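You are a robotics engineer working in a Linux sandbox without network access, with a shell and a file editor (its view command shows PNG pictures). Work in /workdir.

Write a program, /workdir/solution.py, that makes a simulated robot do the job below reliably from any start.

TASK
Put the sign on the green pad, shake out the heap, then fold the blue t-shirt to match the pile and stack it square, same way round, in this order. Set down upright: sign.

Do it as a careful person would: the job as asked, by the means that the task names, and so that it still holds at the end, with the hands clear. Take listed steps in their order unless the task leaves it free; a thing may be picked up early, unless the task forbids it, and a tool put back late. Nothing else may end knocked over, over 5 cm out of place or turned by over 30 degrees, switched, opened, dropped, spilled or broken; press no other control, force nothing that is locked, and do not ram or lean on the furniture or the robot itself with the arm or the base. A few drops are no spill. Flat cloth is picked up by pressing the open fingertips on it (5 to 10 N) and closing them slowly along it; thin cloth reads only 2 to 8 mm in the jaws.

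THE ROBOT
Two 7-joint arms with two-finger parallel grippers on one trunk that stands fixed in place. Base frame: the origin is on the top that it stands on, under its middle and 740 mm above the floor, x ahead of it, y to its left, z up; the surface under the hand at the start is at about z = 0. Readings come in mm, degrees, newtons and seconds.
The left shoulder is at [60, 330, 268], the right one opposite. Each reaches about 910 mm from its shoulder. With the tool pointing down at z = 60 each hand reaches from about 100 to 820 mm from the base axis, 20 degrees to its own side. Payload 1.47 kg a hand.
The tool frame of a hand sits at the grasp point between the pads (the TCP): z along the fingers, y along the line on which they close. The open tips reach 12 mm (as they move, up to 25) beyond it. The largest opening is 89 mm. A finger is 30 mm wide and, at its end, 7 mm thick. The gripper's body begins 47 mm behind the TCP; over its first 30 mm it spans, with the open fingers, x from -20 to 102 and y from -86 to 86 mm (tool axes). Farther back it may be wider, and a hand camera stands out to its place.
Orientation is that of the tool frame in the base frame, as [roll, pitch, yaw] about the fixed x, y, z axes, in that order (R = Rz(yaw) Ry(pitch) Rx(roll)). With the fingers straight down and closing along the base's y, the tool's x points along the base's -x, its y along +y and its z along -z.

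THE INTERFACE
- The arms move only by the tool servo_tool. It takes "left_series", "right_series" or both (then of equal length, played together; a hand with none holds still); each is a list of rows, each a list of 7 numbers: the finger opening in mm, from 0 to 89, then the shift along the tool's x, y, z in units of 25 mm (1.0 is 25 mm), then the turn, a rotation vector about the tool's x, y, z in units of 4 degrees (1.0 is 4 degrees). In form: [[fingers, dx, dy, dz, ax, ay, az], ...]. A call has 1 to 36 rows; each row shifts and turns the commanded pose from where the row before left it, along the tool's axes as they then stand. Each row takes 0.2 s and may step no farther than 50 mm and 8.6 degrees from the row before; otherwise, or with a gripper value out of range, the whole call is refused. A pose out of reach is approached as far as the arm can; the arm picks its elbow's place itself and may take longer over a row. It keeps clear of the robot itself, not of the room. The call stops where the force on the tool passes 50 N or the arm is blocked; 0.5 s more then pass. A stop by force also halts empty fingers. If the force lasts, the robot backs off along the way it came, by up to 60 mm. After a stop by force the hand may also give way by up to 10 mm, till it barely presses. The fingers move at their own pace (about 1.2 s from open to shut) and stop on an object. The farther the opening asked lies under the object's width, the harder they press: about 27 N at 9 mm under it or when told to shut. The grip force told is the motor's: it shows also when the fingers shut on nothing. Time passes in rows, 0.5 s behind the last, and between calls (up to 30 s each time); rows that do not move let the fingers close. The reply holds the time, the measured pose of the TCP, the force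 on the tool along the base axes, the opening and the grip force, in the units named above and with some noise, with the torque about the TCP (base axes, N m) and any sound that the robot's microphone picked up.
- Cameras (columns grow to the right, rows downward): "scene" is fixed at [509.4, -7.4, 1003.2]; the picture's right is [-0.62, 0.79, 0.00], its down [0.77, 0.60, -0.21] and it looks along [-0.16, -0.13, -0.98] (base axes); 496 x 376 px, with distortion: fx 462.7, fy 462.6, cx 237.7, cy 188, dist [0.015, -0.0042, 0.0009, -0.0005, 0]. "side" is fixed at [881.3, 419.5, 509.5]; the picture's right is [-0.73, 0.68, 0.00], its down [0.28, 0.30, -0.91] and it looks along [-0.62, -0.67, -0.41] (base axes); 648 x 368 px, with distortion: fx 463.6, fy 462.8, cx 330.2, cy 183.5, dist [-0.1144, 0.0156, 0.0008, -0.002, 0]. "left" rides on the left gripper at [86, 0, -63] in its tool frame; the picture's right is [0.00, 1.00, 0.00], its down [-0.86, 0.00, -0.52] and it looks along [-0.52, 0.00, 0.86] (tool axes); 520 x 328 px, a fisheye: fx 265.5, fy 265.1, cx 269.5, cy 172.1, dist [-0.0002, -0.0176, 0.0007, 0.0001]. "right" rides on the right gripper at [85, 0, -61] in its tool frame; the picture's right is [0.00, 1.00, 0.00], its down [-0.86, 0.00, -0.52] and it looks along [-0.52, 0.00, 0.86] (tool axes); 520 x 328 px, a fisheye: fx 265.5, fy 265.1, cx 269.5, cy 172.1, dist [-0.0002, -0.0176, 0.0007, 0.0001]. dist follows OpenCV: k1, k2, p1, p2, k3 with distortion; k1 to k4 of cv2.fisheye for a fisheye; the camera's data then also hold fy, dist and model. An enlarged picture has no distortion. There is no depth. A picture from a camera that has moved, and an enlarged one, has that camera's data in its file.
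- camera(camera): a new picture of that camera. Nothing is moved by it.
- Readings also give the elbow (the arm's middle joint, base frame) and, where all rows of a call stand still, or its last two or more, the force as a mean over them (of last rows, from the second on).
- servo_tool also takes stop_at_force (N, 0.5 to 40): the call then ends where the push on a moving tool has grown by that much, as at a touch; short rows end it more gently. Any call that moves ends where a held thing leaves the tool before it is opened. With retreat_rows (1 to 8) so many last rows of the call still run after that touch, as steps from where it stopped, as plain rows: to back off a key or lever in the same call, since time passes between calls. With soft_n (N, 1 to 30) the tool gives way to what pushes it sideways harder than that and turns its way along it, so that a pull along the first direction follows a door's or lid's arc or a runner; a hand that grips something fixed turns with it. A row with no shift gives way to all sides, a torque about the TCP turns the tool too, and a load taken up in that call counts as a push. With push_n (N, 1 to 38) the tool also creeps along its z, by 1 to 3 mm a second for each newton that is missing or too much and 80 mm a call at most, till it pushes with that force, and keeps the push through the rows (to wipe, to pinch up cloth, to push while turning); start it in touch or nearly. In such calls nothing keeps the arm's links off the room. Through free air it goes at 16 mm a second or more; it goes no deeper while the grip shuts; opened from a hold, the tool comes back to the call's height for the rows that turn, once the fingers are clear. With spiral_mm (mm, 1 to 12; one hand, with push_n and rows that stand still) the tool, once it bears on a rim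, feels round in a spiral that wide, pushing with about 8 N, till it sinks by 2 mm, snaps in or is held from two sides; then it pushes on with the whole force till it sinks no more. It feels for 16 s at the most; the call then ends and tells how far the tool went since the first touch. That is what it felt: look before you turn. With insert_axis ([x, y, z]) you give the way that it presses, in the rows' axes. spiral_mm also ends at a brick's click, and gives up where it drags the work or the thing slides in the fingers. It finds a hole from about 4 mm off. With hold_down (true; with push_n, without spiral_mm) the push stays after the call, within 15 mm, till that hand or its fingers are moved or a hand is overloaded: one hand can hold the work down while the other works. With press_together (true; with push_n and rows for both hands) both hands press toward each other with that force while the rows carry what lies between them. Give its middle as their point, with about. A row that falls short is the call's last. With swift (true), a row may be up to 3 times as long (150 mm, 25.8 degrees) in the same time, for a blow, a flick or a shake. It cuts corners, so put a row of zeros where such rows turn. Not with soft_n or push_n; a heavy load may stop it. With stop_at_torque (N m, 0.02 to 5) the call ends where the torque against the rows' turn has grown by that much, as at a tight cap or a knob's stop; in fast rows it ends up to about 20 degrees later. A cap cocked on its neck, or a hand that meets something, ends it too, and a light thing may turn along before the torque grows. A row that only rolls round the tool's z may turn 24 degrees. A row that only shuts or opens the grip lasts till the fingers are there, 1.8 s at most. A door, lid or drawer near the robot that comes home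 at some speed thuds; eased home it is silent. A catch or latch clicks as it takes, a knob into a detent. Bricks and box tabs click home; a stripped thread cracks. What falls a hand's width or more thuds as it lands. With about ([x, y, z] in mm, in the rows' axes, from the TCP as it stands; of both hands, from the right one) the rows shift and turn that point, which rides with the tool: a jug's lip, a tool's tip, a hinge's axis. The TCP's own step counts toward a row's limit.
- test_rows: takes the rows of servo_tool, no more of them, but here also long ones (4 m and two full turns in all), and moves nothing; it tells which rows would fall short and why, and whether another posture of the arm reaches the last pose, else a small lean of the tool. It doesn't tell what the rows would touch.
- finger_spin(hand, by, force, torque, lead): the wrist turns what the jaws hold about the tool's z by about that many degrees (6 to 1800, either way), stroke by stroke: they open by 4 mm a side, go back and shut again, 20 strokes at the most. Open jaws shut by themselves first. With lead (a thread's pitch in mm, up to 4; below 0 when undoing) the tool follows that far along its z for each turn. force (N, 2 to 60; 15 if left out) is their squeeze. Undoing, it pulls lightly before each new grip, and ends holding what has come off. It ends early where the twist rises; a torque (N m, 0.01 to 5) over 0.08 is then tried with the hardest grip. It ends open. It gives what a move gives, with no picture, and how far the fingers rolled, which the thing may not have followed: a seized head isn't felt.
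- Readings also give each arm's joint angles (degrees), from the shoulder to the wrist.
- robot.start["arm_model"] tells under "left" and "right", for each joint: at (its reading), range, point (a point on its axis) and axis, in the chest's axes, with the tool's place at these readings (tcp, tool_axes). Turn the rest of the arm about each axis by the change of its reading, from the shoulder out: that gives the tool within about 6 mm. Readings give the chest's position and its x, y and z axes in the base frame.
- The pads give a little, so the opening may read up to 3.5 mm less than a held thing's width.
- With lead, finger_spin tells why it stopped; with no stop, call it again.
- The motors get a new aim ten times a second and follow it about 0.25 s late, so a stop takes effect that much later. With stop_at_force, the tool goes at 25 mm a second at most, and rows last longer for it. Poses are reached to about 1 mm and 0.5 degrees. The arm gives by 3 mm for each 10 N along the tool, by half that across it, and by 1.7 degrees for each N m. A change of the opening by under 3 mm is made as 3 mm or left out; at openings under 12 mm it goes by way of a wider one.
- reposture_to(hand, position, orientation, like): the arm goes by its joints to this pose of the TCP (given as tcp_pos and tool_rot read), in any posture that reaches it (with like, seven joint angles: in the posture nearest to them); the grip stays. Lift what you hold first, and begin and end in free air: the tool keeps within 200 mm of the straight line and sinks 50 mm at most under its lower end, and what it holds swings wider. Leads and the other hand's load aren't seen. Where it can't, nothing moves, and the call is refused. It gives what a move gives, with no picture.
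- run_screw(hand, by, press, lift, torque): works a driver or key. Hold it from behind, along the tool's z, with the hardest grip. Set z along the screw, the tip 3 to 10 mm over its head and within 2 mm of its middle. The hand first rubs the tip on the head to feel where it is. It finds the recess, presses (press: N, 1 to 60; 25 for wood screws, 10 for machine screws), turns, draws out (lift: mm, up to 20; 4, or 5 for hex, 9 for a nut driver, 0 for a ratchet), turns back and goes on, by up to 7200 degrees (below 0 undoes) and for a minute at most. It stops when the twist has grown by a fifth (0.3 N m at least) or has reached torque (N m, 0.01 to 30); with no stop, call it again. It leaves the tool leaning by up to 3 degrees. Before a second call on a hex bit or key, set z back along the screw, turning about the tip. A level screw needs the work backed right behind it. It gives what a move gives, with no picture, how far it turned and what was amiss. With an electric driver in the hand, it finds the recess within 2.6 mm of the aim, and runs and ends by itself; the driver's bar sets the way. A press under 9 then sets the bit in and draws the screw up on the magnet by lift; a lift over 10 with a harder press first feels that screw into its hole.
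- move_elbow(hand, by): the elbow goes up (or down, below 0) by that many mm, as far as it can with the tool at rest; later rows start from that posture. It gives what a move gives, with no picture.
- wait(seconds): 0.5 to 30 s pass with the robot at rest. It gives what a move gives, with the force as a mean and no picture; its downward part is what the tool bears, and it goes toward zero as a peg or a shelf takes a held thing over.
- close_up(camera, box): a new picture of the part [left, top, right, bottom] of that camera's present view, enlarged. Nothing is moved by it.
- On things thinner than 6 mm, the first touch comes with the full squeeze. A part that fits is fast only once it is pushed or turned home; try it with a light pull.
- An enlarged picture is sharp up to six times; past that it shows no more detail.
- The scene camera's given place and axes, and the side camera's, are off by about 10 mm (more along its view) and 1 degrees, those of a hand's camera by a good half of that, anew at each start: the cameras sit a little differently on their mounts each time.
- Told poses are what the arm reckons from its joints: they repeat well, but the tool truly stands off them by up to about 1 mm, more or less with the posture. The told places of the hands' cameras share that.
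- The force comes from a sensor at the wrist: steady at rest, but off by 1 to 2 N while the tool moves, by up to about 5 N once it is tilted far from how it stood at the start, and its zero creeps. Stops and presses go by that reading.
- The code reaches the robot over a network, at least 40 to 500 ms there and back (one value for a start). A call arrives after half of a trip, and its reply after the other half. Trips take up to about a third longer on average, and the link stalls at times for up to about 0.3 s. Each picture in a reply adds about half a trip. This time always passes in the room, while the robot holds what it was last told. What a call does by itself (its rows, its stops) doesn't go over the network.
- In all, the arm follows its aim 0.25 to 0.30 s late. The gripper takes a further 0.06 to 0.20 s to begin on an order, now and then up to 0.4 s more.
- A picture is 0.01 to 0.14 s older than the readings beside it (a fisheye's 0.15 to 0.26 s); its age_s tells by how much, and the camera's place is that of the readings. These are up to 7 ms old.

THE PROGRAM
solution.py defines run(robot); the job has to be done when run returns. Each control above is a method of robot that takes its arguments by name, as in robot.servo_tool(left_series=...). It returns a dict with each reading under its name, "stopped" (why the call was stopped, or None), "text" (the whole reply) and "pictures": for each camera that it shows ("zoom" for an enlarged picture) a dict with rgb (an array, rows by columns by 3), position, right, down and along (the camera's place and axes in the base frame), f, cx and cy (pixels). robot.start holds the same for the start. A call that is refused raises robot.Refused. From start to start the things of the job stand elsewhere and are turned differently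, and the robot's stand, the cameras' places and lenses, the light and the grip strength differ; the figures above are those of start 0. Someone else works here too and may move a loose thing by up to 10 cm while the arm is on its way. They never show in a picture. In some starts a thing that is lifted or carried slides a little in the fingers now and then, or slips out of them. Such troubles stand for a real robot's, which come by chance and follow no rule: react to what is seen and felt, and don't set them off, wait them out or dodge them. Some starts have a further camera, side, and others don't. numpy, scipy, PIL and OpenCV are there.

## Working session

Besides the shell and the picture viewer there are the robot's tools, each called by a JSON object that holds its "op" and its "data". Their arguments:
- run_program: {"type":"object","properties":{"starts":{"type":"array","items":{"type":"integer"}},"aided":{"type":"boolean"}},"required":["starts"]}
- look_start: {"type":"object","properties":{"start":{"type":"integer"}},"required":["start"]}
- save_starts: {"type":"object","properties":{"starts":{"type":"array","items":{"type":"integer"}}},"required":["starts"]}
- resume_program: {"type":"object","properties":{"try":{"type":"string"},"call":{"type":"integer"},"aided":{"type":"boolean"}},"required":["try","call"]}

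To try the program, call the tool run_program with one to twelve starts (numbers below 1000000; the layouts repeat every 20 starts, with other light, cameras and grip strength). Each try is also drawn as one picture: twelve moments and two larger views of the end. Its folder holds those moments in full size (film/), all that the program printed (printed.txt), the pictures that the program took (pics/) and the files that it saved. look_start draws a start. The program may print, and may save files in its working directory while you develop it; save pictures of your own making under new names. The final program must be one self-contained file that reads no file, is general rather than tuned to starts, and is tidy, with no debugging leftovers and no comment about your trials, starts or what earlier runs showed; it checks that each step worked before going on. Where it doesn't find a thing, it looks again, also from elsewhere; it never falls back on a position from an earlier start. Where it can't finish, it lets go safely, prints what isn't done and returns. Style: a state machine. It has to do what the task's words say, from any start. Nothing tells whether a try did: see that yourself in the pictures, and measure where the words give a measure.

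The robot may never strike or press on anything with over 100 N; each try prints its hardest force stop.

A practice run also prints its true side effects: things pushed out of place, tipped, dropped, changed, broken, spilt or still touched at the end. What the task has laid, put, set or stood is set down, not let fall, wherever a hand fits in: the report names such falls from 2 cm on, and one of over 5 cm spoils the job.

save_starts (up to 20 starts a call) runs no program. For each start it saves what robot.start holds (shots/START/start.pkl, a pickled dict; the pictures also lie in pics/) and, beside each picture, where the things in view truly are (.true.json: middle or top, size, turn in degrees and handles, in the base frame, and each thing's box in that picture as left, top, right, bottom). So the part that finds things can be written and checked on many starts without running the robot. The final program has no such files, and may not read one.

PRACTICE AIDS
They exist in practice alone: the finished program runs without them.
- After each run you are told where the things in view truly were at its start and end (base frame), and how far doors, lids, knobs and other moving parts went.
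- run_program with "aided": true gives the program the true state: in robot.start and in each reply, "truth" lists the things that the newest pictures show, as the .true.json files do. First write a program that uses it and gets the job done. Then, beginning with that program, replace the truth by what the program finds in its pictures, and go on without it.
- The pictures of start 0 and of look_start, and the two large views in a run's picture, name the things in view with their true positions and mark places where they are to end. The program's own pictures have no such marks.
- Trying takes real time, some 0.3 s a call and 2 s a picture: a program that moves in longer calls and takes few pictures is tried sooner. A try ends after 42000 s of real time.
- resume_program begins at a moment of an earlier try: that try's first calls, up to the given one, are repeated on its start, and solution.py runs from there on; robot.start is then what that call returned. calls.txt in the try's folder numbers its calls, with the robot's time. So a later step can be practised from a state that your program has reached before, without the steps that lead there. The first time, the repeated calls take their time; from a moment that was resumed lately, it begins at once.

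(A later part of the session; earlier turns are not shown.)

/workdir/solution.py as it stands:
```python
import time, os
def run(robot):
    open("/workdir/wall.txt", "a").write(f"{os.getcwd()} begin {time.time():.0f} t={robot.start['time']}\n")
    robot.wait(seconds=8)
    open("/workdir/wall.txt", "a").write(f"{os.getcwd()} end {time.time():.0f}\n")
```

View /workdir/v/a.jpg

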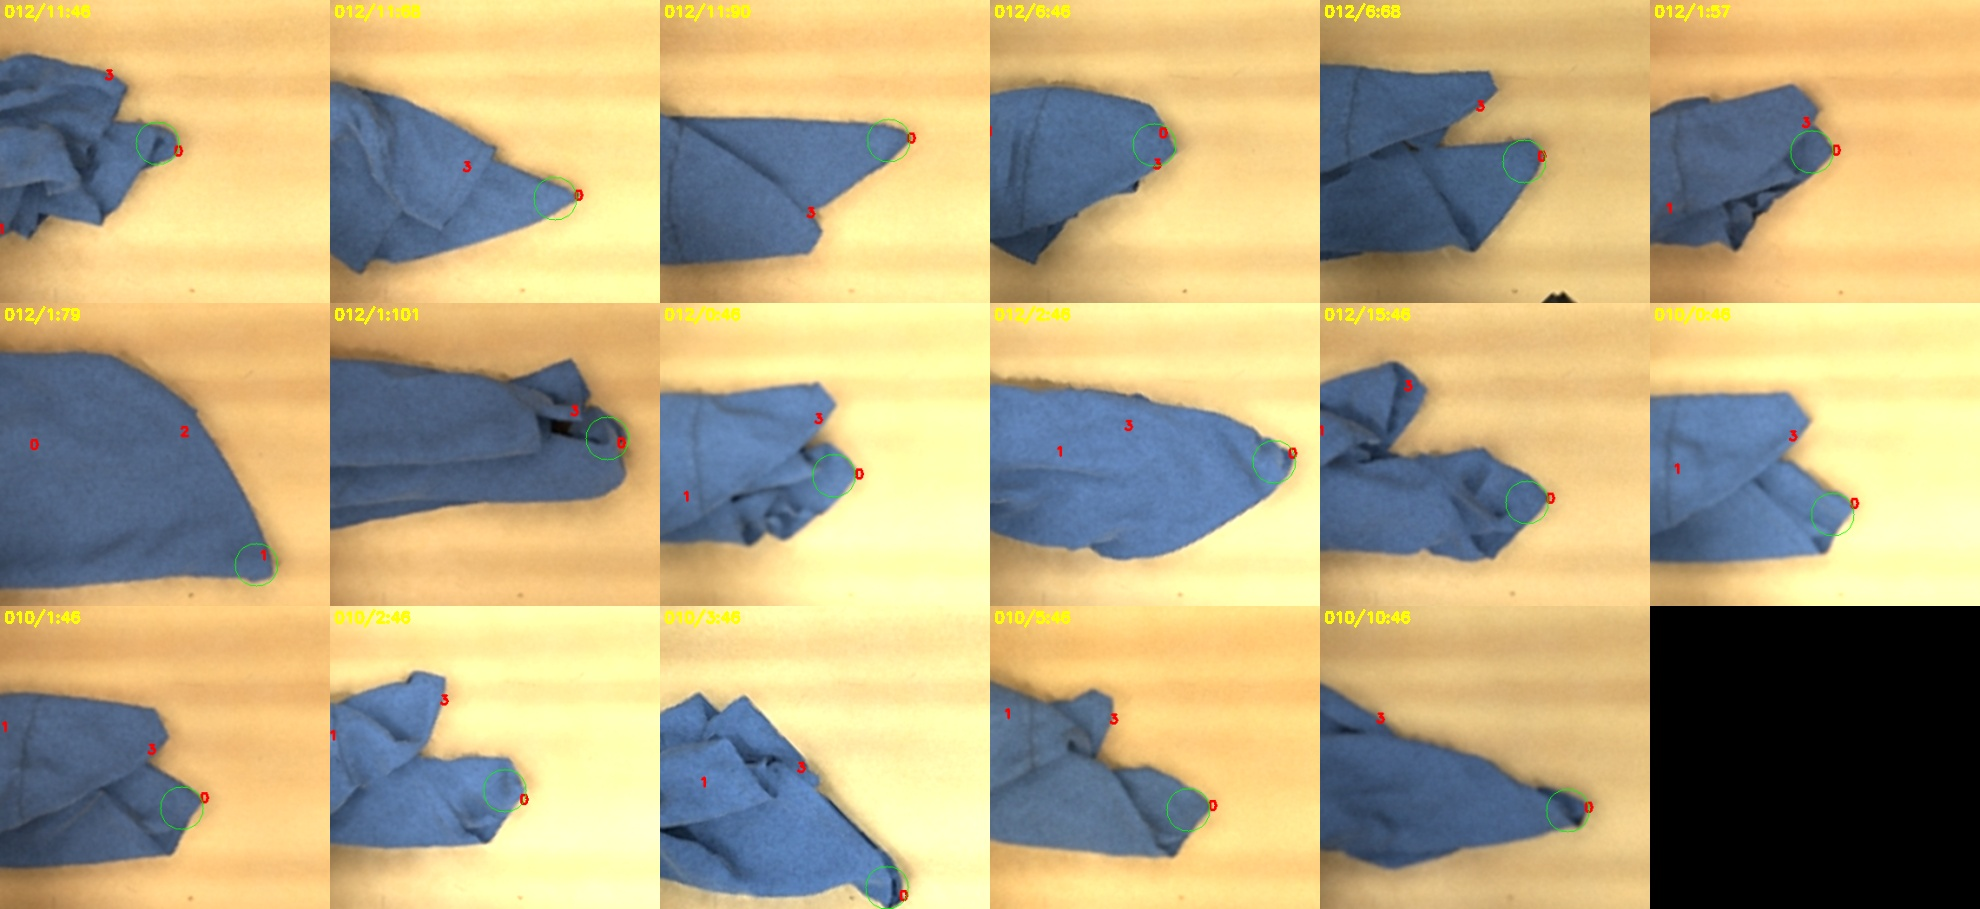

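View /workdir/v/b.jpg

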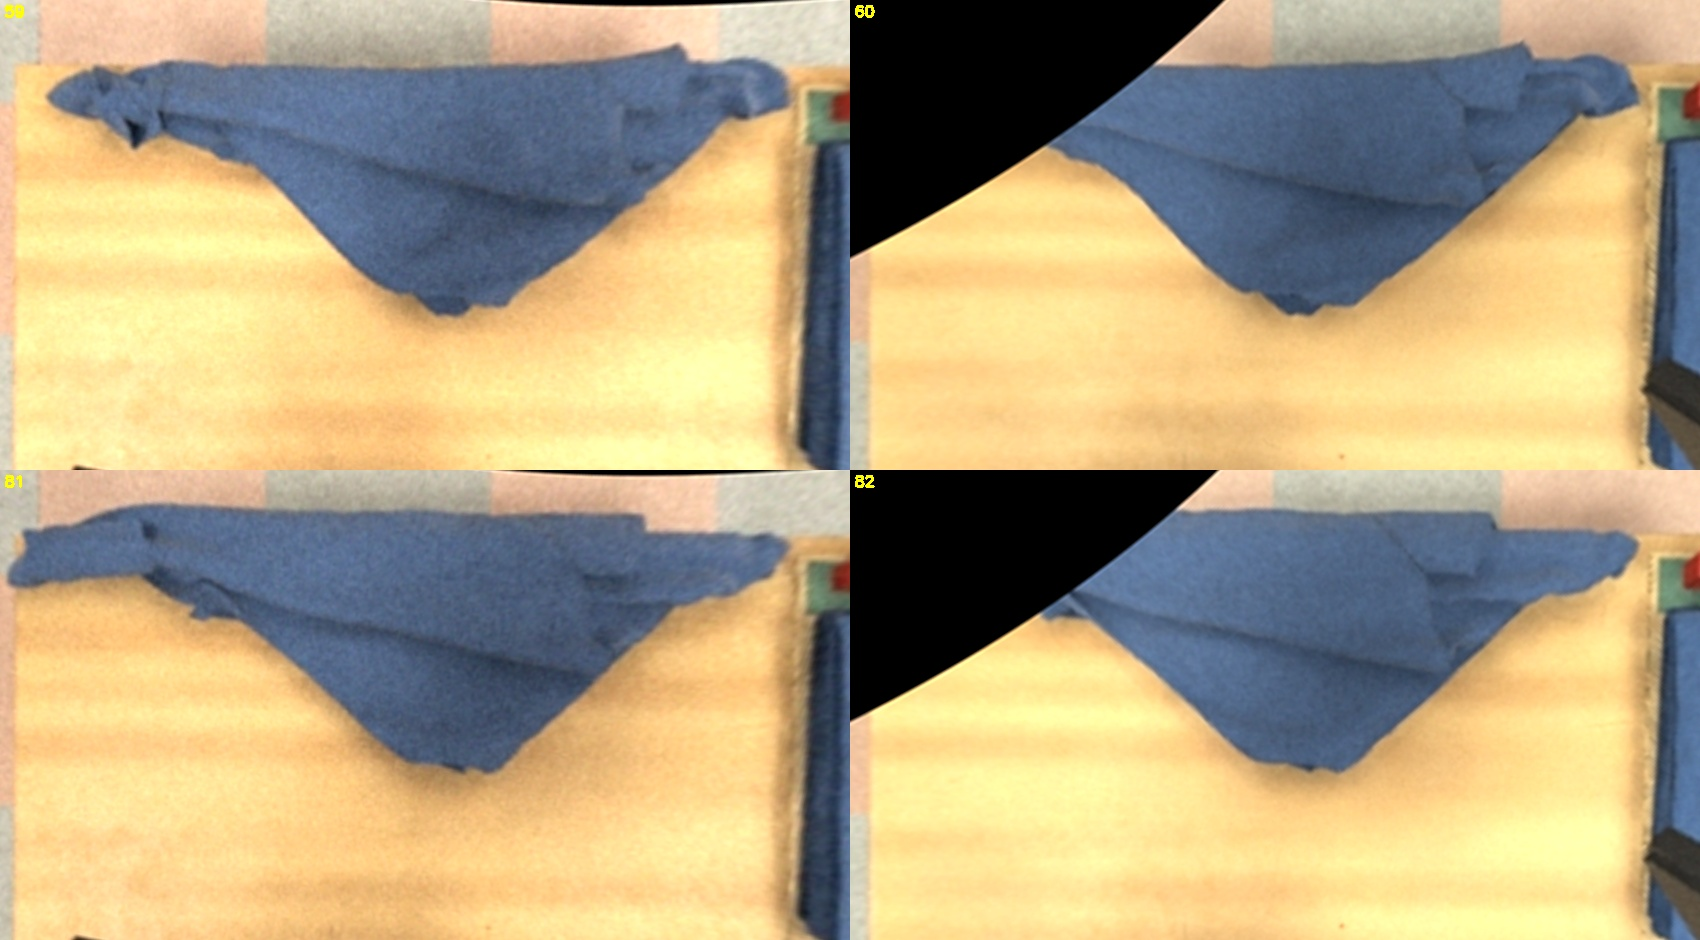

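```bash
cd /workdir && for s in 2 1; do awk '/== fetch_sign 1/{p=1} /== study 1/{p=0} p' runs/012_start$s/log.txt | grep -v 'truth' | cut -c1-200; python3 -c "
import pickle
L=pickle.load(open('runs/012_start$s/rec.pkl','rb'))
last=None
for i,(n,kw,r,t) in enumerate(L):
    for x in r.get('truth') or []:
        if x['name']=='sign' and x['centre']!=last: last=x['centre']; print(i,last,x['yaw'])
"; done; cat runs/013_start0/calls.txt
```

```text
== fetch_sign 1
 #22 look_from real 105 t=22.3  | r [478, -193, 520, 18, 23, 7] F[0.4, -0.4, -0.1] w88.7
sign [(array([ 587., -161.]), array([78., 24.]), 78.1)]
 #24 hover real 118 t=25.0  | r [586, -160, 159, 78, 0, 0] F[0.0, 0.2, 0.5] w70.0
sign [(array([ 586., -162.]), array([78., 26.]), 77.9)]
 #26 fetch_sign real 127 t=27.2  | r [586, -163, 52, 78, 0, 0] F[-0.2, 0.1, 0.0] w70.0
 #27 fetch_sign real 131 t=29.3  | r [586, -162, 15, 78, 0, 0] F[0.1, -0.2, 0.3] w70.0
 #28 fetch_sign real 135 t=31.0  | r [586, -162, 15, 78, 0, 0] F[0.3, -0.2, 0.1] w26.0
== place_sign 1
 #29 place_sign real 151 t=34.4  | r [592, -347, 40, 90, 0, 0] F[0.4, -0.5, 0.0] w26.0
 #30 place_sign real 158 t=35.5 stopped in row 3 (right hand): the force on the tool changed by as muc | r [593, -347, 40, 90, 0, 0] F[-0.3, -0.3, 0.5] w26.0
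 #31 leave_sign real 166 t=38.0  | r [593, -347, 75, 90, 0, 0] F[0.1, -0.1, 0.0] w35.2
== check_sign 1
 #32 hover real 170 t=39.4  | r [593, -348, 160, 90, 0, 0] F[-0.1, -0.3, 0.3] w70.4
 #34 look_from real 179 t=41.7  | r [428, -399, 430, -10, 23, -4] F[0.0, -0.6, -0.2] w70.4
pad [ 586. -347.] [127.  47.] -89.0 pile [ 381. -424.] [362. 288.] 0.0
sign [(array([ 592., -319.]), array([78., 24.]), -90.0)]
0 [587.0, -161.0, 20.0] 78.0
28 [586.0, -161.0, 20.0] 78.0
29 [592.0, -319.0, 26.0] 90.0
30 [593.0, -318.0, 26.0] 90.0
== fetch_sign 1
 #22 look_from real 122 t=28.4  | r [479, -194, 520, 18, 23, 8] F[-0.5, -1.2, 0.7] w88.8
sign [(array([ 572., -157.]), array([79., 25.]), 68.2)]
 #24 hover real 134 t=32.4  | r [571, -158, 160, 68, 0, 0] F[-0.1, -0.4, -0.2] w70.0
sign [(array([ 572., -158.]), array([78., 26.]), 67.6)]
 #26 fetch_sign real 145 t=34.9  | r [571, -158, 52, 68, 0, 0] F[0.0, -0.1, 0.2] w70.0
 #27 fetch_sign real 151 t=37.3  | r [571, -158, 15, 68, 0, 0] F[0.3, -0.1, -0.2] w70.0
 #28 fetch_sign real 159 t=39.6  | r [572, -158, 15, 68, 0, 0] F[-0.1, -0.1, 0.3] w26.0
== place_sign 1
 #29 place_sign real 168 t=42.1 stopped in row 8 (right hand): the held thing left the tool; the comma | r [607, -249, 40, 90, 0, 0] F[-0.1, -0.1, 0.0] w18.8
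 #30 leave_sign real 175 t=44.6  | r [606, -249, 75, 90, 0, 0] F[-0.2, 0.0, -0.6] w34.9
== check_sign 1
 #31 hover real 180 t=46.2  | r [607, -249, 160, 90, 0, 0] F[0.2, -0.5, 0.3] w69.6
 #33 look_from real 190 t=49.3  | r [428, -393, 430, -10, 24, -4] F[-0.7, -1.0, 1.0] w69.6
pad [ 586. -346.] [124.  48.] -90.0 pile [ 380. -424.] [364. 288.] 0.0
sign [(array([ 597., -202.]), array([80., 26.]), 82.4)]
== fetch_sign 2
 #35 hover real 204 t=53.1  | r [596, -202, 160, 82, 0, 0] F[0.5, -0.2, 0.2] w69.6
sign [(array([ 596., -203.]), array([78., 26.]), 81.9)]
 #37 fetch_sign real 216 t=56.0  | r [597, -203, 52, 82, 0, 0] F[-0.6, -0.5, -0.3] w69.6
 #38 fetch_sign real 224 t=58.4  | r [596, -203, 15, 82, 0, 0] F[-0.3, -0.2, 0.1] w69.6
 #39 fetch_sign real 234 t=60.8  | r [596, -203, 15, 82, 0, 0] F[-0.2, -0.2, 0.2] w26.0
== place_sign 2
 #40 place_sign real 247 t=64.1  | r [592, -346, 40, 90, 0, 0] F[-0.5, 0.0, -0.4] w26.0
 #41 place_sign real 261 t=67.3 stopped in row 11 (right hand): the force on the tool changed by as mu | r [592, -346, 21, 90, 0, 0] F[-0.2, -0.6, 0.2] w26.0
 #42 leave_sign real 270 t=69.9  | r [592, -346, 75, 90, 0, 0] F[0.0, -0.6, -0.2] w35.1
== check_sign 2
 #43 hover real 277 t=71.7  | r [591, -346, 160, 90, 0, 0] F[0.2, -0.3, -0.3] w70.0
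 #45 look_from real 288 t=74.5  | r [426, -396, 430, -10, 24, -4] F[-0.5, -1.4, 0.7] w70.0
sign [(array([ 592., -345.]), array([78., 24.]), -90.0)]
0 [573.0, -158.0, 20.0] 68.0
29 [598.0, -203.0, 20.0] 83.0
39 [597.0, -202.0, 20.0] 82.0
40 [592.0, -346.0, 45.0] 90.0
41 [593.0, -346.0, 26.0] 90.0
1 2.7 s servo_tool
2 11.3 s wait
```

```bash
cd /workdir && for s in 0 1 2 3 5 10; do echo "## $s"; grep calib runs/010_start$s/log.txt | cut -c1-60; awk '/== stack 1/{p=1} p' runs/010_start$s/log.txt | grep -E 'carry|let_go' | tail -3 | cut -c1-220; done; grep -n "top" src/job_T1_old.txt | head -20; python3 -c "
import pickle
L=pickle.load(open('runs/010_start0/rec.pkl','rb'))
for i in range(len(L)-8,len(L)):
    print(i,L[i][0],[ (t['top_z'],t['neck'],t['corners']) for t in L[i][2].get('truth') or [] if t['name'].startswith('blue')])
"
```

```text
## 0
calib 11 [437.81, -418.71, 36.28, -0.01, -0.14, 0.04, 2.1, -
 #94 carry real 4971 t=190.2  | l [196, -318, 438, 72, 5, -25] F[0.4, 0.0, -0.5] w2.4 | r [201, -515, 441, 90, -1, 0] F[-0.7, 0.2, -1.0] w4.1
 #96 carry real 5195 t=194.5  | l [542, -319, 56, 72, 16, -22] F[-2.1, -0.1, 3.8] w2.7 | r [547, -517, 57, 90, -1, 0] F[-2.0, 0.3, 0.6] w4.1
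 #98 let_go real 5351 t=197.9  | l [543, -318, 144, 72, 18, -24] F[-0.1, -0.2, 0.2] w35.5 | r [547, -517, 146, 90, -1, 0] F[-0.2, 0.2, -0.5] w36.0
## 1
calib 12 [437.46, -423.01, 36.34, -0.03, -0.75, 0.11, 5.98, 
 #94 carry real 5490 t=215.3  | l [189, -325, 438, -69, 5, -26] F[0.2, 0.4, -0.7] w3.6 | r [197, -522, 439, 110, 0, 0] F[0.3, -0.2, -0.7] w3.6
 #96 carry real 5658 t=220.2  | l [539, -326, 59, -69, 17, -23] F[-0.2, -0.3, 2.7] w3.6 | r [545, -521, 57, 110, 0, 0] F[-2.0, -0.4, 1.7] w3.6
 #98 let_go real 5741 t=223.2  | l [538, -326, 147, -69, 19, -26] F[0.8, 0.3, 0.5] w35.6 | r [545, -520, 146, 110, 0, 0] F[0.4, 0.2, 0.0] w35.6
## 2
calib 11 [437.44, -424.12, 36.97, -0.58, 0.35, -0.46, -1.88,
 #94 carry real 4838 t=180.5  | l [191, -327, 435, -70, 5, -25] F[1.3, 0.0, -1.0] w4.8 | r [194, -519, 440, 110, 0, 0] F[-0.3, 0.1, -0.3] w4.1
 #96 carry real 5027 t=185.0  | l [542, -328, 59, -70, 18, -24] F[-1.5, 0.0, 4.4] w4.8 | r [545, -521, 60, 110, 0, 0] F[-1.5, 0.5, 2.3] w4.4
 #98 let_go real 5266 t=189.2  | l [543, -326, 145, -70, 19, -25] F[1.0, -0.1, 0.0] w36.0 | r [545, -520, 149, 110, 0, 0] F[-0.1, -0.1, 0.3] w36.4
## 3
calib 12 [436.88, -425.44, 35.59, 0.32, 0.16, 0.06, 1.77, -1
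 #94 carry real 4872 t=195.0  | l [191, -326, 438, 73, 5, -26] F[0.8, -0.1, -0.2] w4.4 | r [194, -526, 440, 91, 0, 0] F[0.2, 0.1, -0.9] w4.7
 #96 carry real 5069 t=199.7  | l [540, -326, 57, 73, 18, -24] F[-1.7, -0.4, 3.2] w4.4 | r [543, -525, 58, 91, -1, 0] F[-4.3, 0.2, 7.4] w5.2
 #98 let_go real 5304 t=203.7  | l [541, -326, 144, 73, 19, -26] F[0.7, -0.2, 0.1] w36.4 | r [543, -524, 145, 91, 0, 0] F[0.5, -0.2, -0.1] w35.9
## 5
calib 11 [438.6, -424.32, 34.16, 0.52, 0.3, 0.02, 3.2, -6.51
 #94 carry real 5434 t=210.1  | l [194, -327, 440, 72, 5, -25] F[-0.3, -0.3, -0.8] w4.9 | r [192, -523, 440, 90, 0, 0] F[-0.2, 0.2, -1.7] w6.5
 #96 carry real 5629 t=215.1  | l [543, -328, 58, 72, 18, -24] F[-2.9, 0.2, 3.1] w4.9 | r [542, -526, 59, 91, 0, 0] F[-4.6, -0.1, 6.9] w7.6
 #98 let_go real 5778 t=219.9  | l [543, -327, 144, 72, 19, -26] F[-0.5, -0.2, -0.1] w35.6 | r [542, -527, 145, 90, 0, 0] F[-0.3, 0.1, -0.6] w36.0
## 10
calib 11 [449.16, -416.16, 36.88, -0.03, -0.02, -0.52, 0.33,
 #94 carry real 5276 t=200.9  | l [208, -312, 437, 72, 5, -23] F[0.2, 0.4, -0.7] w2.4 | r [211, -520, 441, 90, -1, 0] F[0.0, 0.5, -0.7] w5.2
 #96 carry real 5472 t=205.3  | l [555, -312, 58, 72, 17, -22] F[-1.7, 0.6, 3.0] w2.8 | r [556, -520, 58, 91, -1, 0] F[-1.0, 0.9, 1.9] w5.2
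 #98 let_go real 5630 t=209.6  | l [555, -311, 144, 72, 18, -24] F[0.4, 0.3, -0.2] w35.7 | r [557, -520, 146, 91, -1, 0] F[0.0, 0.2, -0.1] w36.0
3:    """A hand has lost the cloth, or was stopped while it carried it."""
29:        self.pile_top = 40.0
41:        spot = orange_spot(cameras[1], np.append(self.pile.centre, self.pile_top), 130)
50:                self.spot, self.pile_top = spot[:2], spot[2]
63:        piles = [(Box.around(m), m) for m in blobs(morph(TopView(cameras, self.pile_top - 6).blue, cv2.MORPH_OPEN, 12), 6e4)]
76:        """The sign's footprint: where it shows both at the level of its foot and at that of its top."""
97:        if arms.go({"right": reach("right", self.sign.centre, GRASP_HEIGHT, twist)}, step=6, stop_at_force=6):
121:            arms.go({"right": arms.at_height("right", z - 26)}, step=2, stop_at_force=2.5)
163:        if not (self.arms.go(*legs, **options) or "stop_at_force" in options) or not self.holds(*held):
173:        self.carry({h: aim[h] + SIDE[h] * apart for h in HANDS}, step=4.5, stop_at_force=3)
244:        top = {hand: reach(hand, (LANE, 60 * side), 1020, twist - 50 * side)}
246:                   {**top, other: pose((330, -400 * side), 420, -10 * side), "step": 100}, *shake(top))
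412:        top = self.pile_top
413:        self.carry({**at(pile.place((-half - 5, 0)), top + 365), "step": 25}, at(pile.place((-half + 70, 0)), top + 305),
414:                   at(pile.place((half - 45, 0)), top + 45), {**at(pile.place((half - 18, 0)), top + 22), "step": 15}, step=40)
421:        view = TopView([camera], self.pile_top + 10)
423:        spot = orange_spot(camera, np.append(self.spot, self.pile_top + 20))
96 servo_tool [(103.0, [166.0, -416.0, 49.0], [[208.0, -252.0, 37.0], [207.0, -542.0, 45.0], [546.0, -537.0, 65.0], [548.0, -296.0, 55.0]])]
97 camera [(103.0, [161.0, -416.0, 45.0], [[208.0, -252.0, 37.0], [207.0, -542.0, 45.0], [546.0, -537.0, 65.0], [548.0, -296.0, 55.0]])]
98 servo_tool [(103.0, [160.0, -416.0, 39.0], [[209.0, -250.0, 47.0], [223.0, -559.0, 51.0], [553.0, -535.0, 48.0], [541.0, -292.0, 48.0]])]
99 servo_tool [(103.0, [160.0, -416.0, 39.0], [[209.0, -250.0, 47.0], [223.0, -559.0, 51.0], [553.0, -535.0, 48.0], [541.0, -292.0, 48.0]])]
100 camera [(103.0, [160.0, -416.0, 39.0], [[209.0, -250.0, 47.0], [223.0, -559.0, 51.0], [553.0, -535.0, 48.0], [541.0, -292.0, 48.0]])]
101 camera [(103.0, [160.0, -416.0, 39.0], [[209.0, -250.0, 47.0], [223.0, -559.0, 51.0], [553.0, -535.0, 48.0], [541.0, -292.0, 48.0]])]
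102 camera [(103.0, [160.0, -416.0, 39.0], [[209.0, -250.0, 47.0], [223.0, -559.0, 51.0], [553.0, -535.0, 48.0], [541.0, -292.0, 48.0]])]
103 camera [(103.0, [160.0, -416.0, 39.0], [[209.0, -250.0, 47.0], [223.0, -559.0, 51.0], [553.0, -535.0, 48.0], [541.0, -292.0, 48.0]])]
```

```bash
cd /workdir && cat e7.py && cat mock.py && for s in $(seq 0 19); do ls shots/$s/pics 2>/dev/null | grep -q side && echo -n "$s "; done
```

```text
V = {}
@guarded
def run(robot):
    robot = Rec(robot, 900)
    job = Job(robot); a = job.arms
    def study(): pass
    job.study = study
    drive(job, job.survey, ("study",))
    dl, dr = [(0, 0), (-10, -10), (0, -10), (10, -10), (20, -170), (-10, 0)][START % 6]
    for n, legs, o in pickle.load(open("/workdir/v/legs.pkl", "rb")):
        if n < 63 or "push_n" in o: continue
        out = []
        for leg in legs:
            leg = {k: (v.copy() if k in HANDS else v) for k, v in leg.items()}
            hs = [h for h in HANDS if h in leg]
            near = any(gap(leg[h], (380, 30)) < 215 for h in hs) or 90 <= n <= 92 or 98 <= n <= 101
            for h in hs:
                leg[h][2] = max(leg[h][2], 175 if near else 18)
                if 98 <= n <= 107: leg[h][3] += dl if h == "left" else dr
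            out.append(leg)
        a.go(*out, **o); say("      n", n, {h: out[-1][h].round().tolist() for h in HANDS if h in out[-1]}, [a.last[h + "_joint angles"] for h in HANDS])
        if n in (98, 103, 105): peek(job)
"""kinematic mock with a crude renderer and a scripted cloth"""
import sys,os,pickle,json,shutil,numpy as np,cv2
from scipy.spatial.transform import Rotation as Ro
st=int(sys.argv[1]); shutil.rmtree(f'/tmp/m/start{st}',ignore_errors=True); os.makedirs(f'/tmp/m/start{st}'); os.chdir(f'/tmp/m/start{st}')
G={}; exec(open(sys.argv[2] if len(sys.argv)>2 else '/workdir/solution.py').read(),G)
S=pickle.load(open(f'/workdir/shots/{st%20}/start.pkl','rb'))
tr={}
for f in ('scene','side','right'):
    for t in json.load(open(f'/workdir/shots/{st%20}/pics/000_{f}.true.json'))['things']: tr.setdefault(t['name'],t)
turned,vec,OUT=G['turned'],G['vec'],G['OUTLINE']; L=G['LENGTH']
rng=np.random.default_rng(st)
def rect(c,s,yaw): return np.array(c[:2])+turned(vec([1,1],[-1,1],[-1,-1],[1,-1])*s[:2]/2,yaw)
def layer(items):
    im=np.zeros((2000,1400,4),np.uint8)
    for poly,col in items:
        if len(poly)==3 and np.isscalar(poly[0]): cv2.circle(im,(int(poly[0]+300),int(poly[1]+1100)),int(poly[2]),(*col,255),-1)
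        else: cv2.fillPoly(im,[np.rint(np.asarray(poly)+[300,1100]).astype(np.int32)],(*col,255))
    return im
BLUE=(52,78,118)
def clip(poly,n,d):
    out=[]
    for p,q in zip(poly,np.roll(poly,-1,0)):
        a,b=p@n-d,q@n-d
        if a<=0: out.append(p)
        if a*b<0: out.append(p+(q-p)*a/(a-b))
    return np.array(out)
def shirt(poly,o,t):
    P=lambda q:o+turned(q,t); c=P(vec(0,-240))
    return [(P(poly),BLUE),(P(vec([-60,-160],[60,-160],[60,-185],[-60,-185])),(200,200,195)),((*c,46),(200,200,195)),((*c,38),BLUE),((*c,17),(225,130,40))]
class R:
    Refused=ValueError; start=S
    def __init__(s):
        s.p={h:np.array(S[h+'_tcp_pos']) for h in('left','right')}; s.R={h:Ro.from_euler('xyz',S[h+'_tool_rot'],degrees=True).as_matrix() for h in s.p}; s.t=0
        s.w={h:89. for h in s.p}; s.stage=0; s.held=False; s.sign=[np.array(tr['sign']['centre'][:2]),tr['sign']['yaw'],0]; s.mount={}; s.rays={}
        for h in s.p:
            c=G['Camera'](S['pictures'][h]); s.mount[h]=(s.R[h].T@(c.pos-s.p[h]),c.axes@s.R[h],rng.normal(size=6)*[.45,.45,.45,4,4,4])
            v,u=np.indices(c.rgb.shape[:2]); u=(u-c.c[0])/c.f[0]; v=(v-c.c[1])/c.f[1]; r=np.hypot(u,v)+1e-9; t=r.copy(); k=c.dist
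            for _ in range(8): t=r/np.polyval([k[3],k[2],k[1],k[0],1],t*t)
            s.rays[h]=np.stack([u/r*np.sin(t),v/r*np.sin(t),np.cos(t)],-1)
    def tip(s,h): return s.p[h]+25*s.R[h][:,2]
    def rep(s,txt=''):
        r=dict(S); r.pop('pictures'); r['text']=txt; r['time']=round(s.t,1); r['stopped']=None
        for h in s.p:
            r[h+'_tcp_pos']=s.p[h].tolist(); r[h+'_tool_rot']=Ro.from_matrix(s.R[h]).as_euler('xyz',degrees=True).tolist()
            r[h+'_gripper_width']=25.5 if s.held and h=='right' else max(s.w[h],4.); r[h+'_grasp_force']=25 if r[h+'_gripper_width']>s.w[h] else 0
        return r
    def servo_tool(s,swift=False,**k):
        txt=''; assert not (swift and 'push_n' in k)
        for h in s.p:
            rows=k.get(h+'_series') or []
            assert len(rows)<=36
            for x in rows:
                m=3 if swift else 1
                assert np.linalg.norm(x[1:4])*25<=50*m and np.linalg.norm(x[4:])*4<=8.6*m and 0<=x[0]<=89,(x,swift)
                s.p[h]=s.p[h]+s.R[h]@np.array(x[1:4])*25; s.R[h]=s.R[h]@Ro.from_rotvec(np.array(x[4:])*4,degrees=True).as_matrix(); s.w[h]=x[0]
                z=s.R[h][:,2]; w=s.p[h]-247*z-G['SHOULDER'][h]; al=w@z; d=np.hypot(al,np.linalg.norm(w-al*z)-76)
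                if d>640: txt+=f'{h} reach {d:.0f} {s.tip(h).round()} '
                if s.tip(h)[2]<-.5: txt+=f'reach BELOW {h} '
                if h=='right':
                    if s.held and x[0]>26: s.held=False; s.sign=[s.tip(h)[:2],G['heading'](s.R[h][:,0]),6]
                    elif x[0]<25 and np.linalg.norm(s.tip(h)-[*s.sign[0],18])<12: s.held=True
            if rows: n=len(rows)
        if 'push_n' in k: s.stage+=1; s.t+=2
        s.t+=n*.2+.9
        return s.rep(txt)
    def scene(s):
        p=tr.get('folded tour t-shirt',dict(centre=[375,-426,35],yaw=91)); pad=tr['green pad']; o=np.array(p['centre'][:2])+turned(vec(0,186),p['yaw'])
        folded=lambda:clip(clip(clip(OUT,vec(1,0),143),vec(-1,0),143),vec(0,-1),372)
        st=s.stage; O=vec(420-20*(st>3),440)
        if st==0: cloth=[((386,15,105),BLUE),(rect((450,110),vec(110,70),50),BLUE)]
        elif st==1: cloth=[(vec([380,-60],[410,-60],[470,150],[470,450],[330,450],[330,30],[370,20]),BLUE)]
        elif st==2: cloth=shirt(clip(OUT,G['unit']((504,-598)),G['unit']((504,-598))@vec(363,-168)+10),vec(400,330),46)
        elif st==3: cloth=shirt(clip(OUT,vec(-1,0),215),O,0)
        elif st==4: cloth=shirt(clip(OUT,vec(-1,0),143),vec(330,437),0)[:1]
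        elif st==5: cloth=shirt(clip(clip(OUT,vec(-1,0),143),vec(1,0),143),vec(330,437),1)[:1]
        elif st==6: cloth=shirt(clip(clip(clip(OUT,vec(-1,0),143),vec(1,0),143),vec(0,-1),356),vec(330,220),1)[:1]
        else: cloth=[]
        if st in(3,4): cloth[0]=(clip(cloth[0][0],vec(1,0),662),BLUE)
        sg=[] if s.held else [(s.sign[2]+z,layer([(rect(s.sign[0],vec(80,26),s.sign[1]),(190,55,50))])) for z in(0,10,20,30,40)]
        out=[(0,layer([(vec([-140,-900],[655,-900],[655,510],[-140,510]),(200,165,108))])),(3,layer(cloth)),(6,layer([(rect(pad['top'],vec(130,56),pad['yaw']),(85,130,95))])),
             *sg,(20,layer(shirt(folded(),o+[-6,8],p['yaw']-2))),(37,layer(shirt(folded(),o,p['yaw'])))]
        if st>6: out.append((55,layer(shirt(folded(),o+[4,-3],p['yaw']))))
        return sorted(out,key=lambda x:x[0])
    def camera(s,camera):
        s.t+=.2; pic=dict(S['pictures'][camera])
        if camera in s.p:
            o,ax,f=s.mount[camera]; pic['position']=s.p[camera]+s.R[camera]@o; pic['right'],pic['down'],pic['along']=ax@s.R[camera].T
            c=G['Camera'](pic,f); d=s.rays[camera]@c.axes; im=np.full(d.shape,(140,140,135),np.float32)
            for z,lay in s.scene():
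                q=c.pos+d*((z-c.pos[2])/np.minimum(d[...,2],-1e-3))[...,None]
                m=cv2.remap(lay,(q[...,0]+300).astype(np.float32),(q[...,1]+1100).astype(np.float32),cv2.INTER_LINEAR).astype(np.float32)
                im=im*(1-m[...,3:]/255)+m[...,:3]
            pic['rgb']=np.clip(im+rng.normal(size=im.shape)*2,0,255).astype(np.uint8)
        return dict(stopped=None,text='',pictures={camera:pic})
    def wait(s,seconds): s.t+=seconds; return s.rep()
r=R(); G['run'](r); print('mock end t',round(r.t),'true fix',{h:m[2].round(2).tolist() for h,m in r.mount.items()})
0 1 2 3 4 5 6 7 8 9 10 11 12 13 14 15 16 17 18 19 
```

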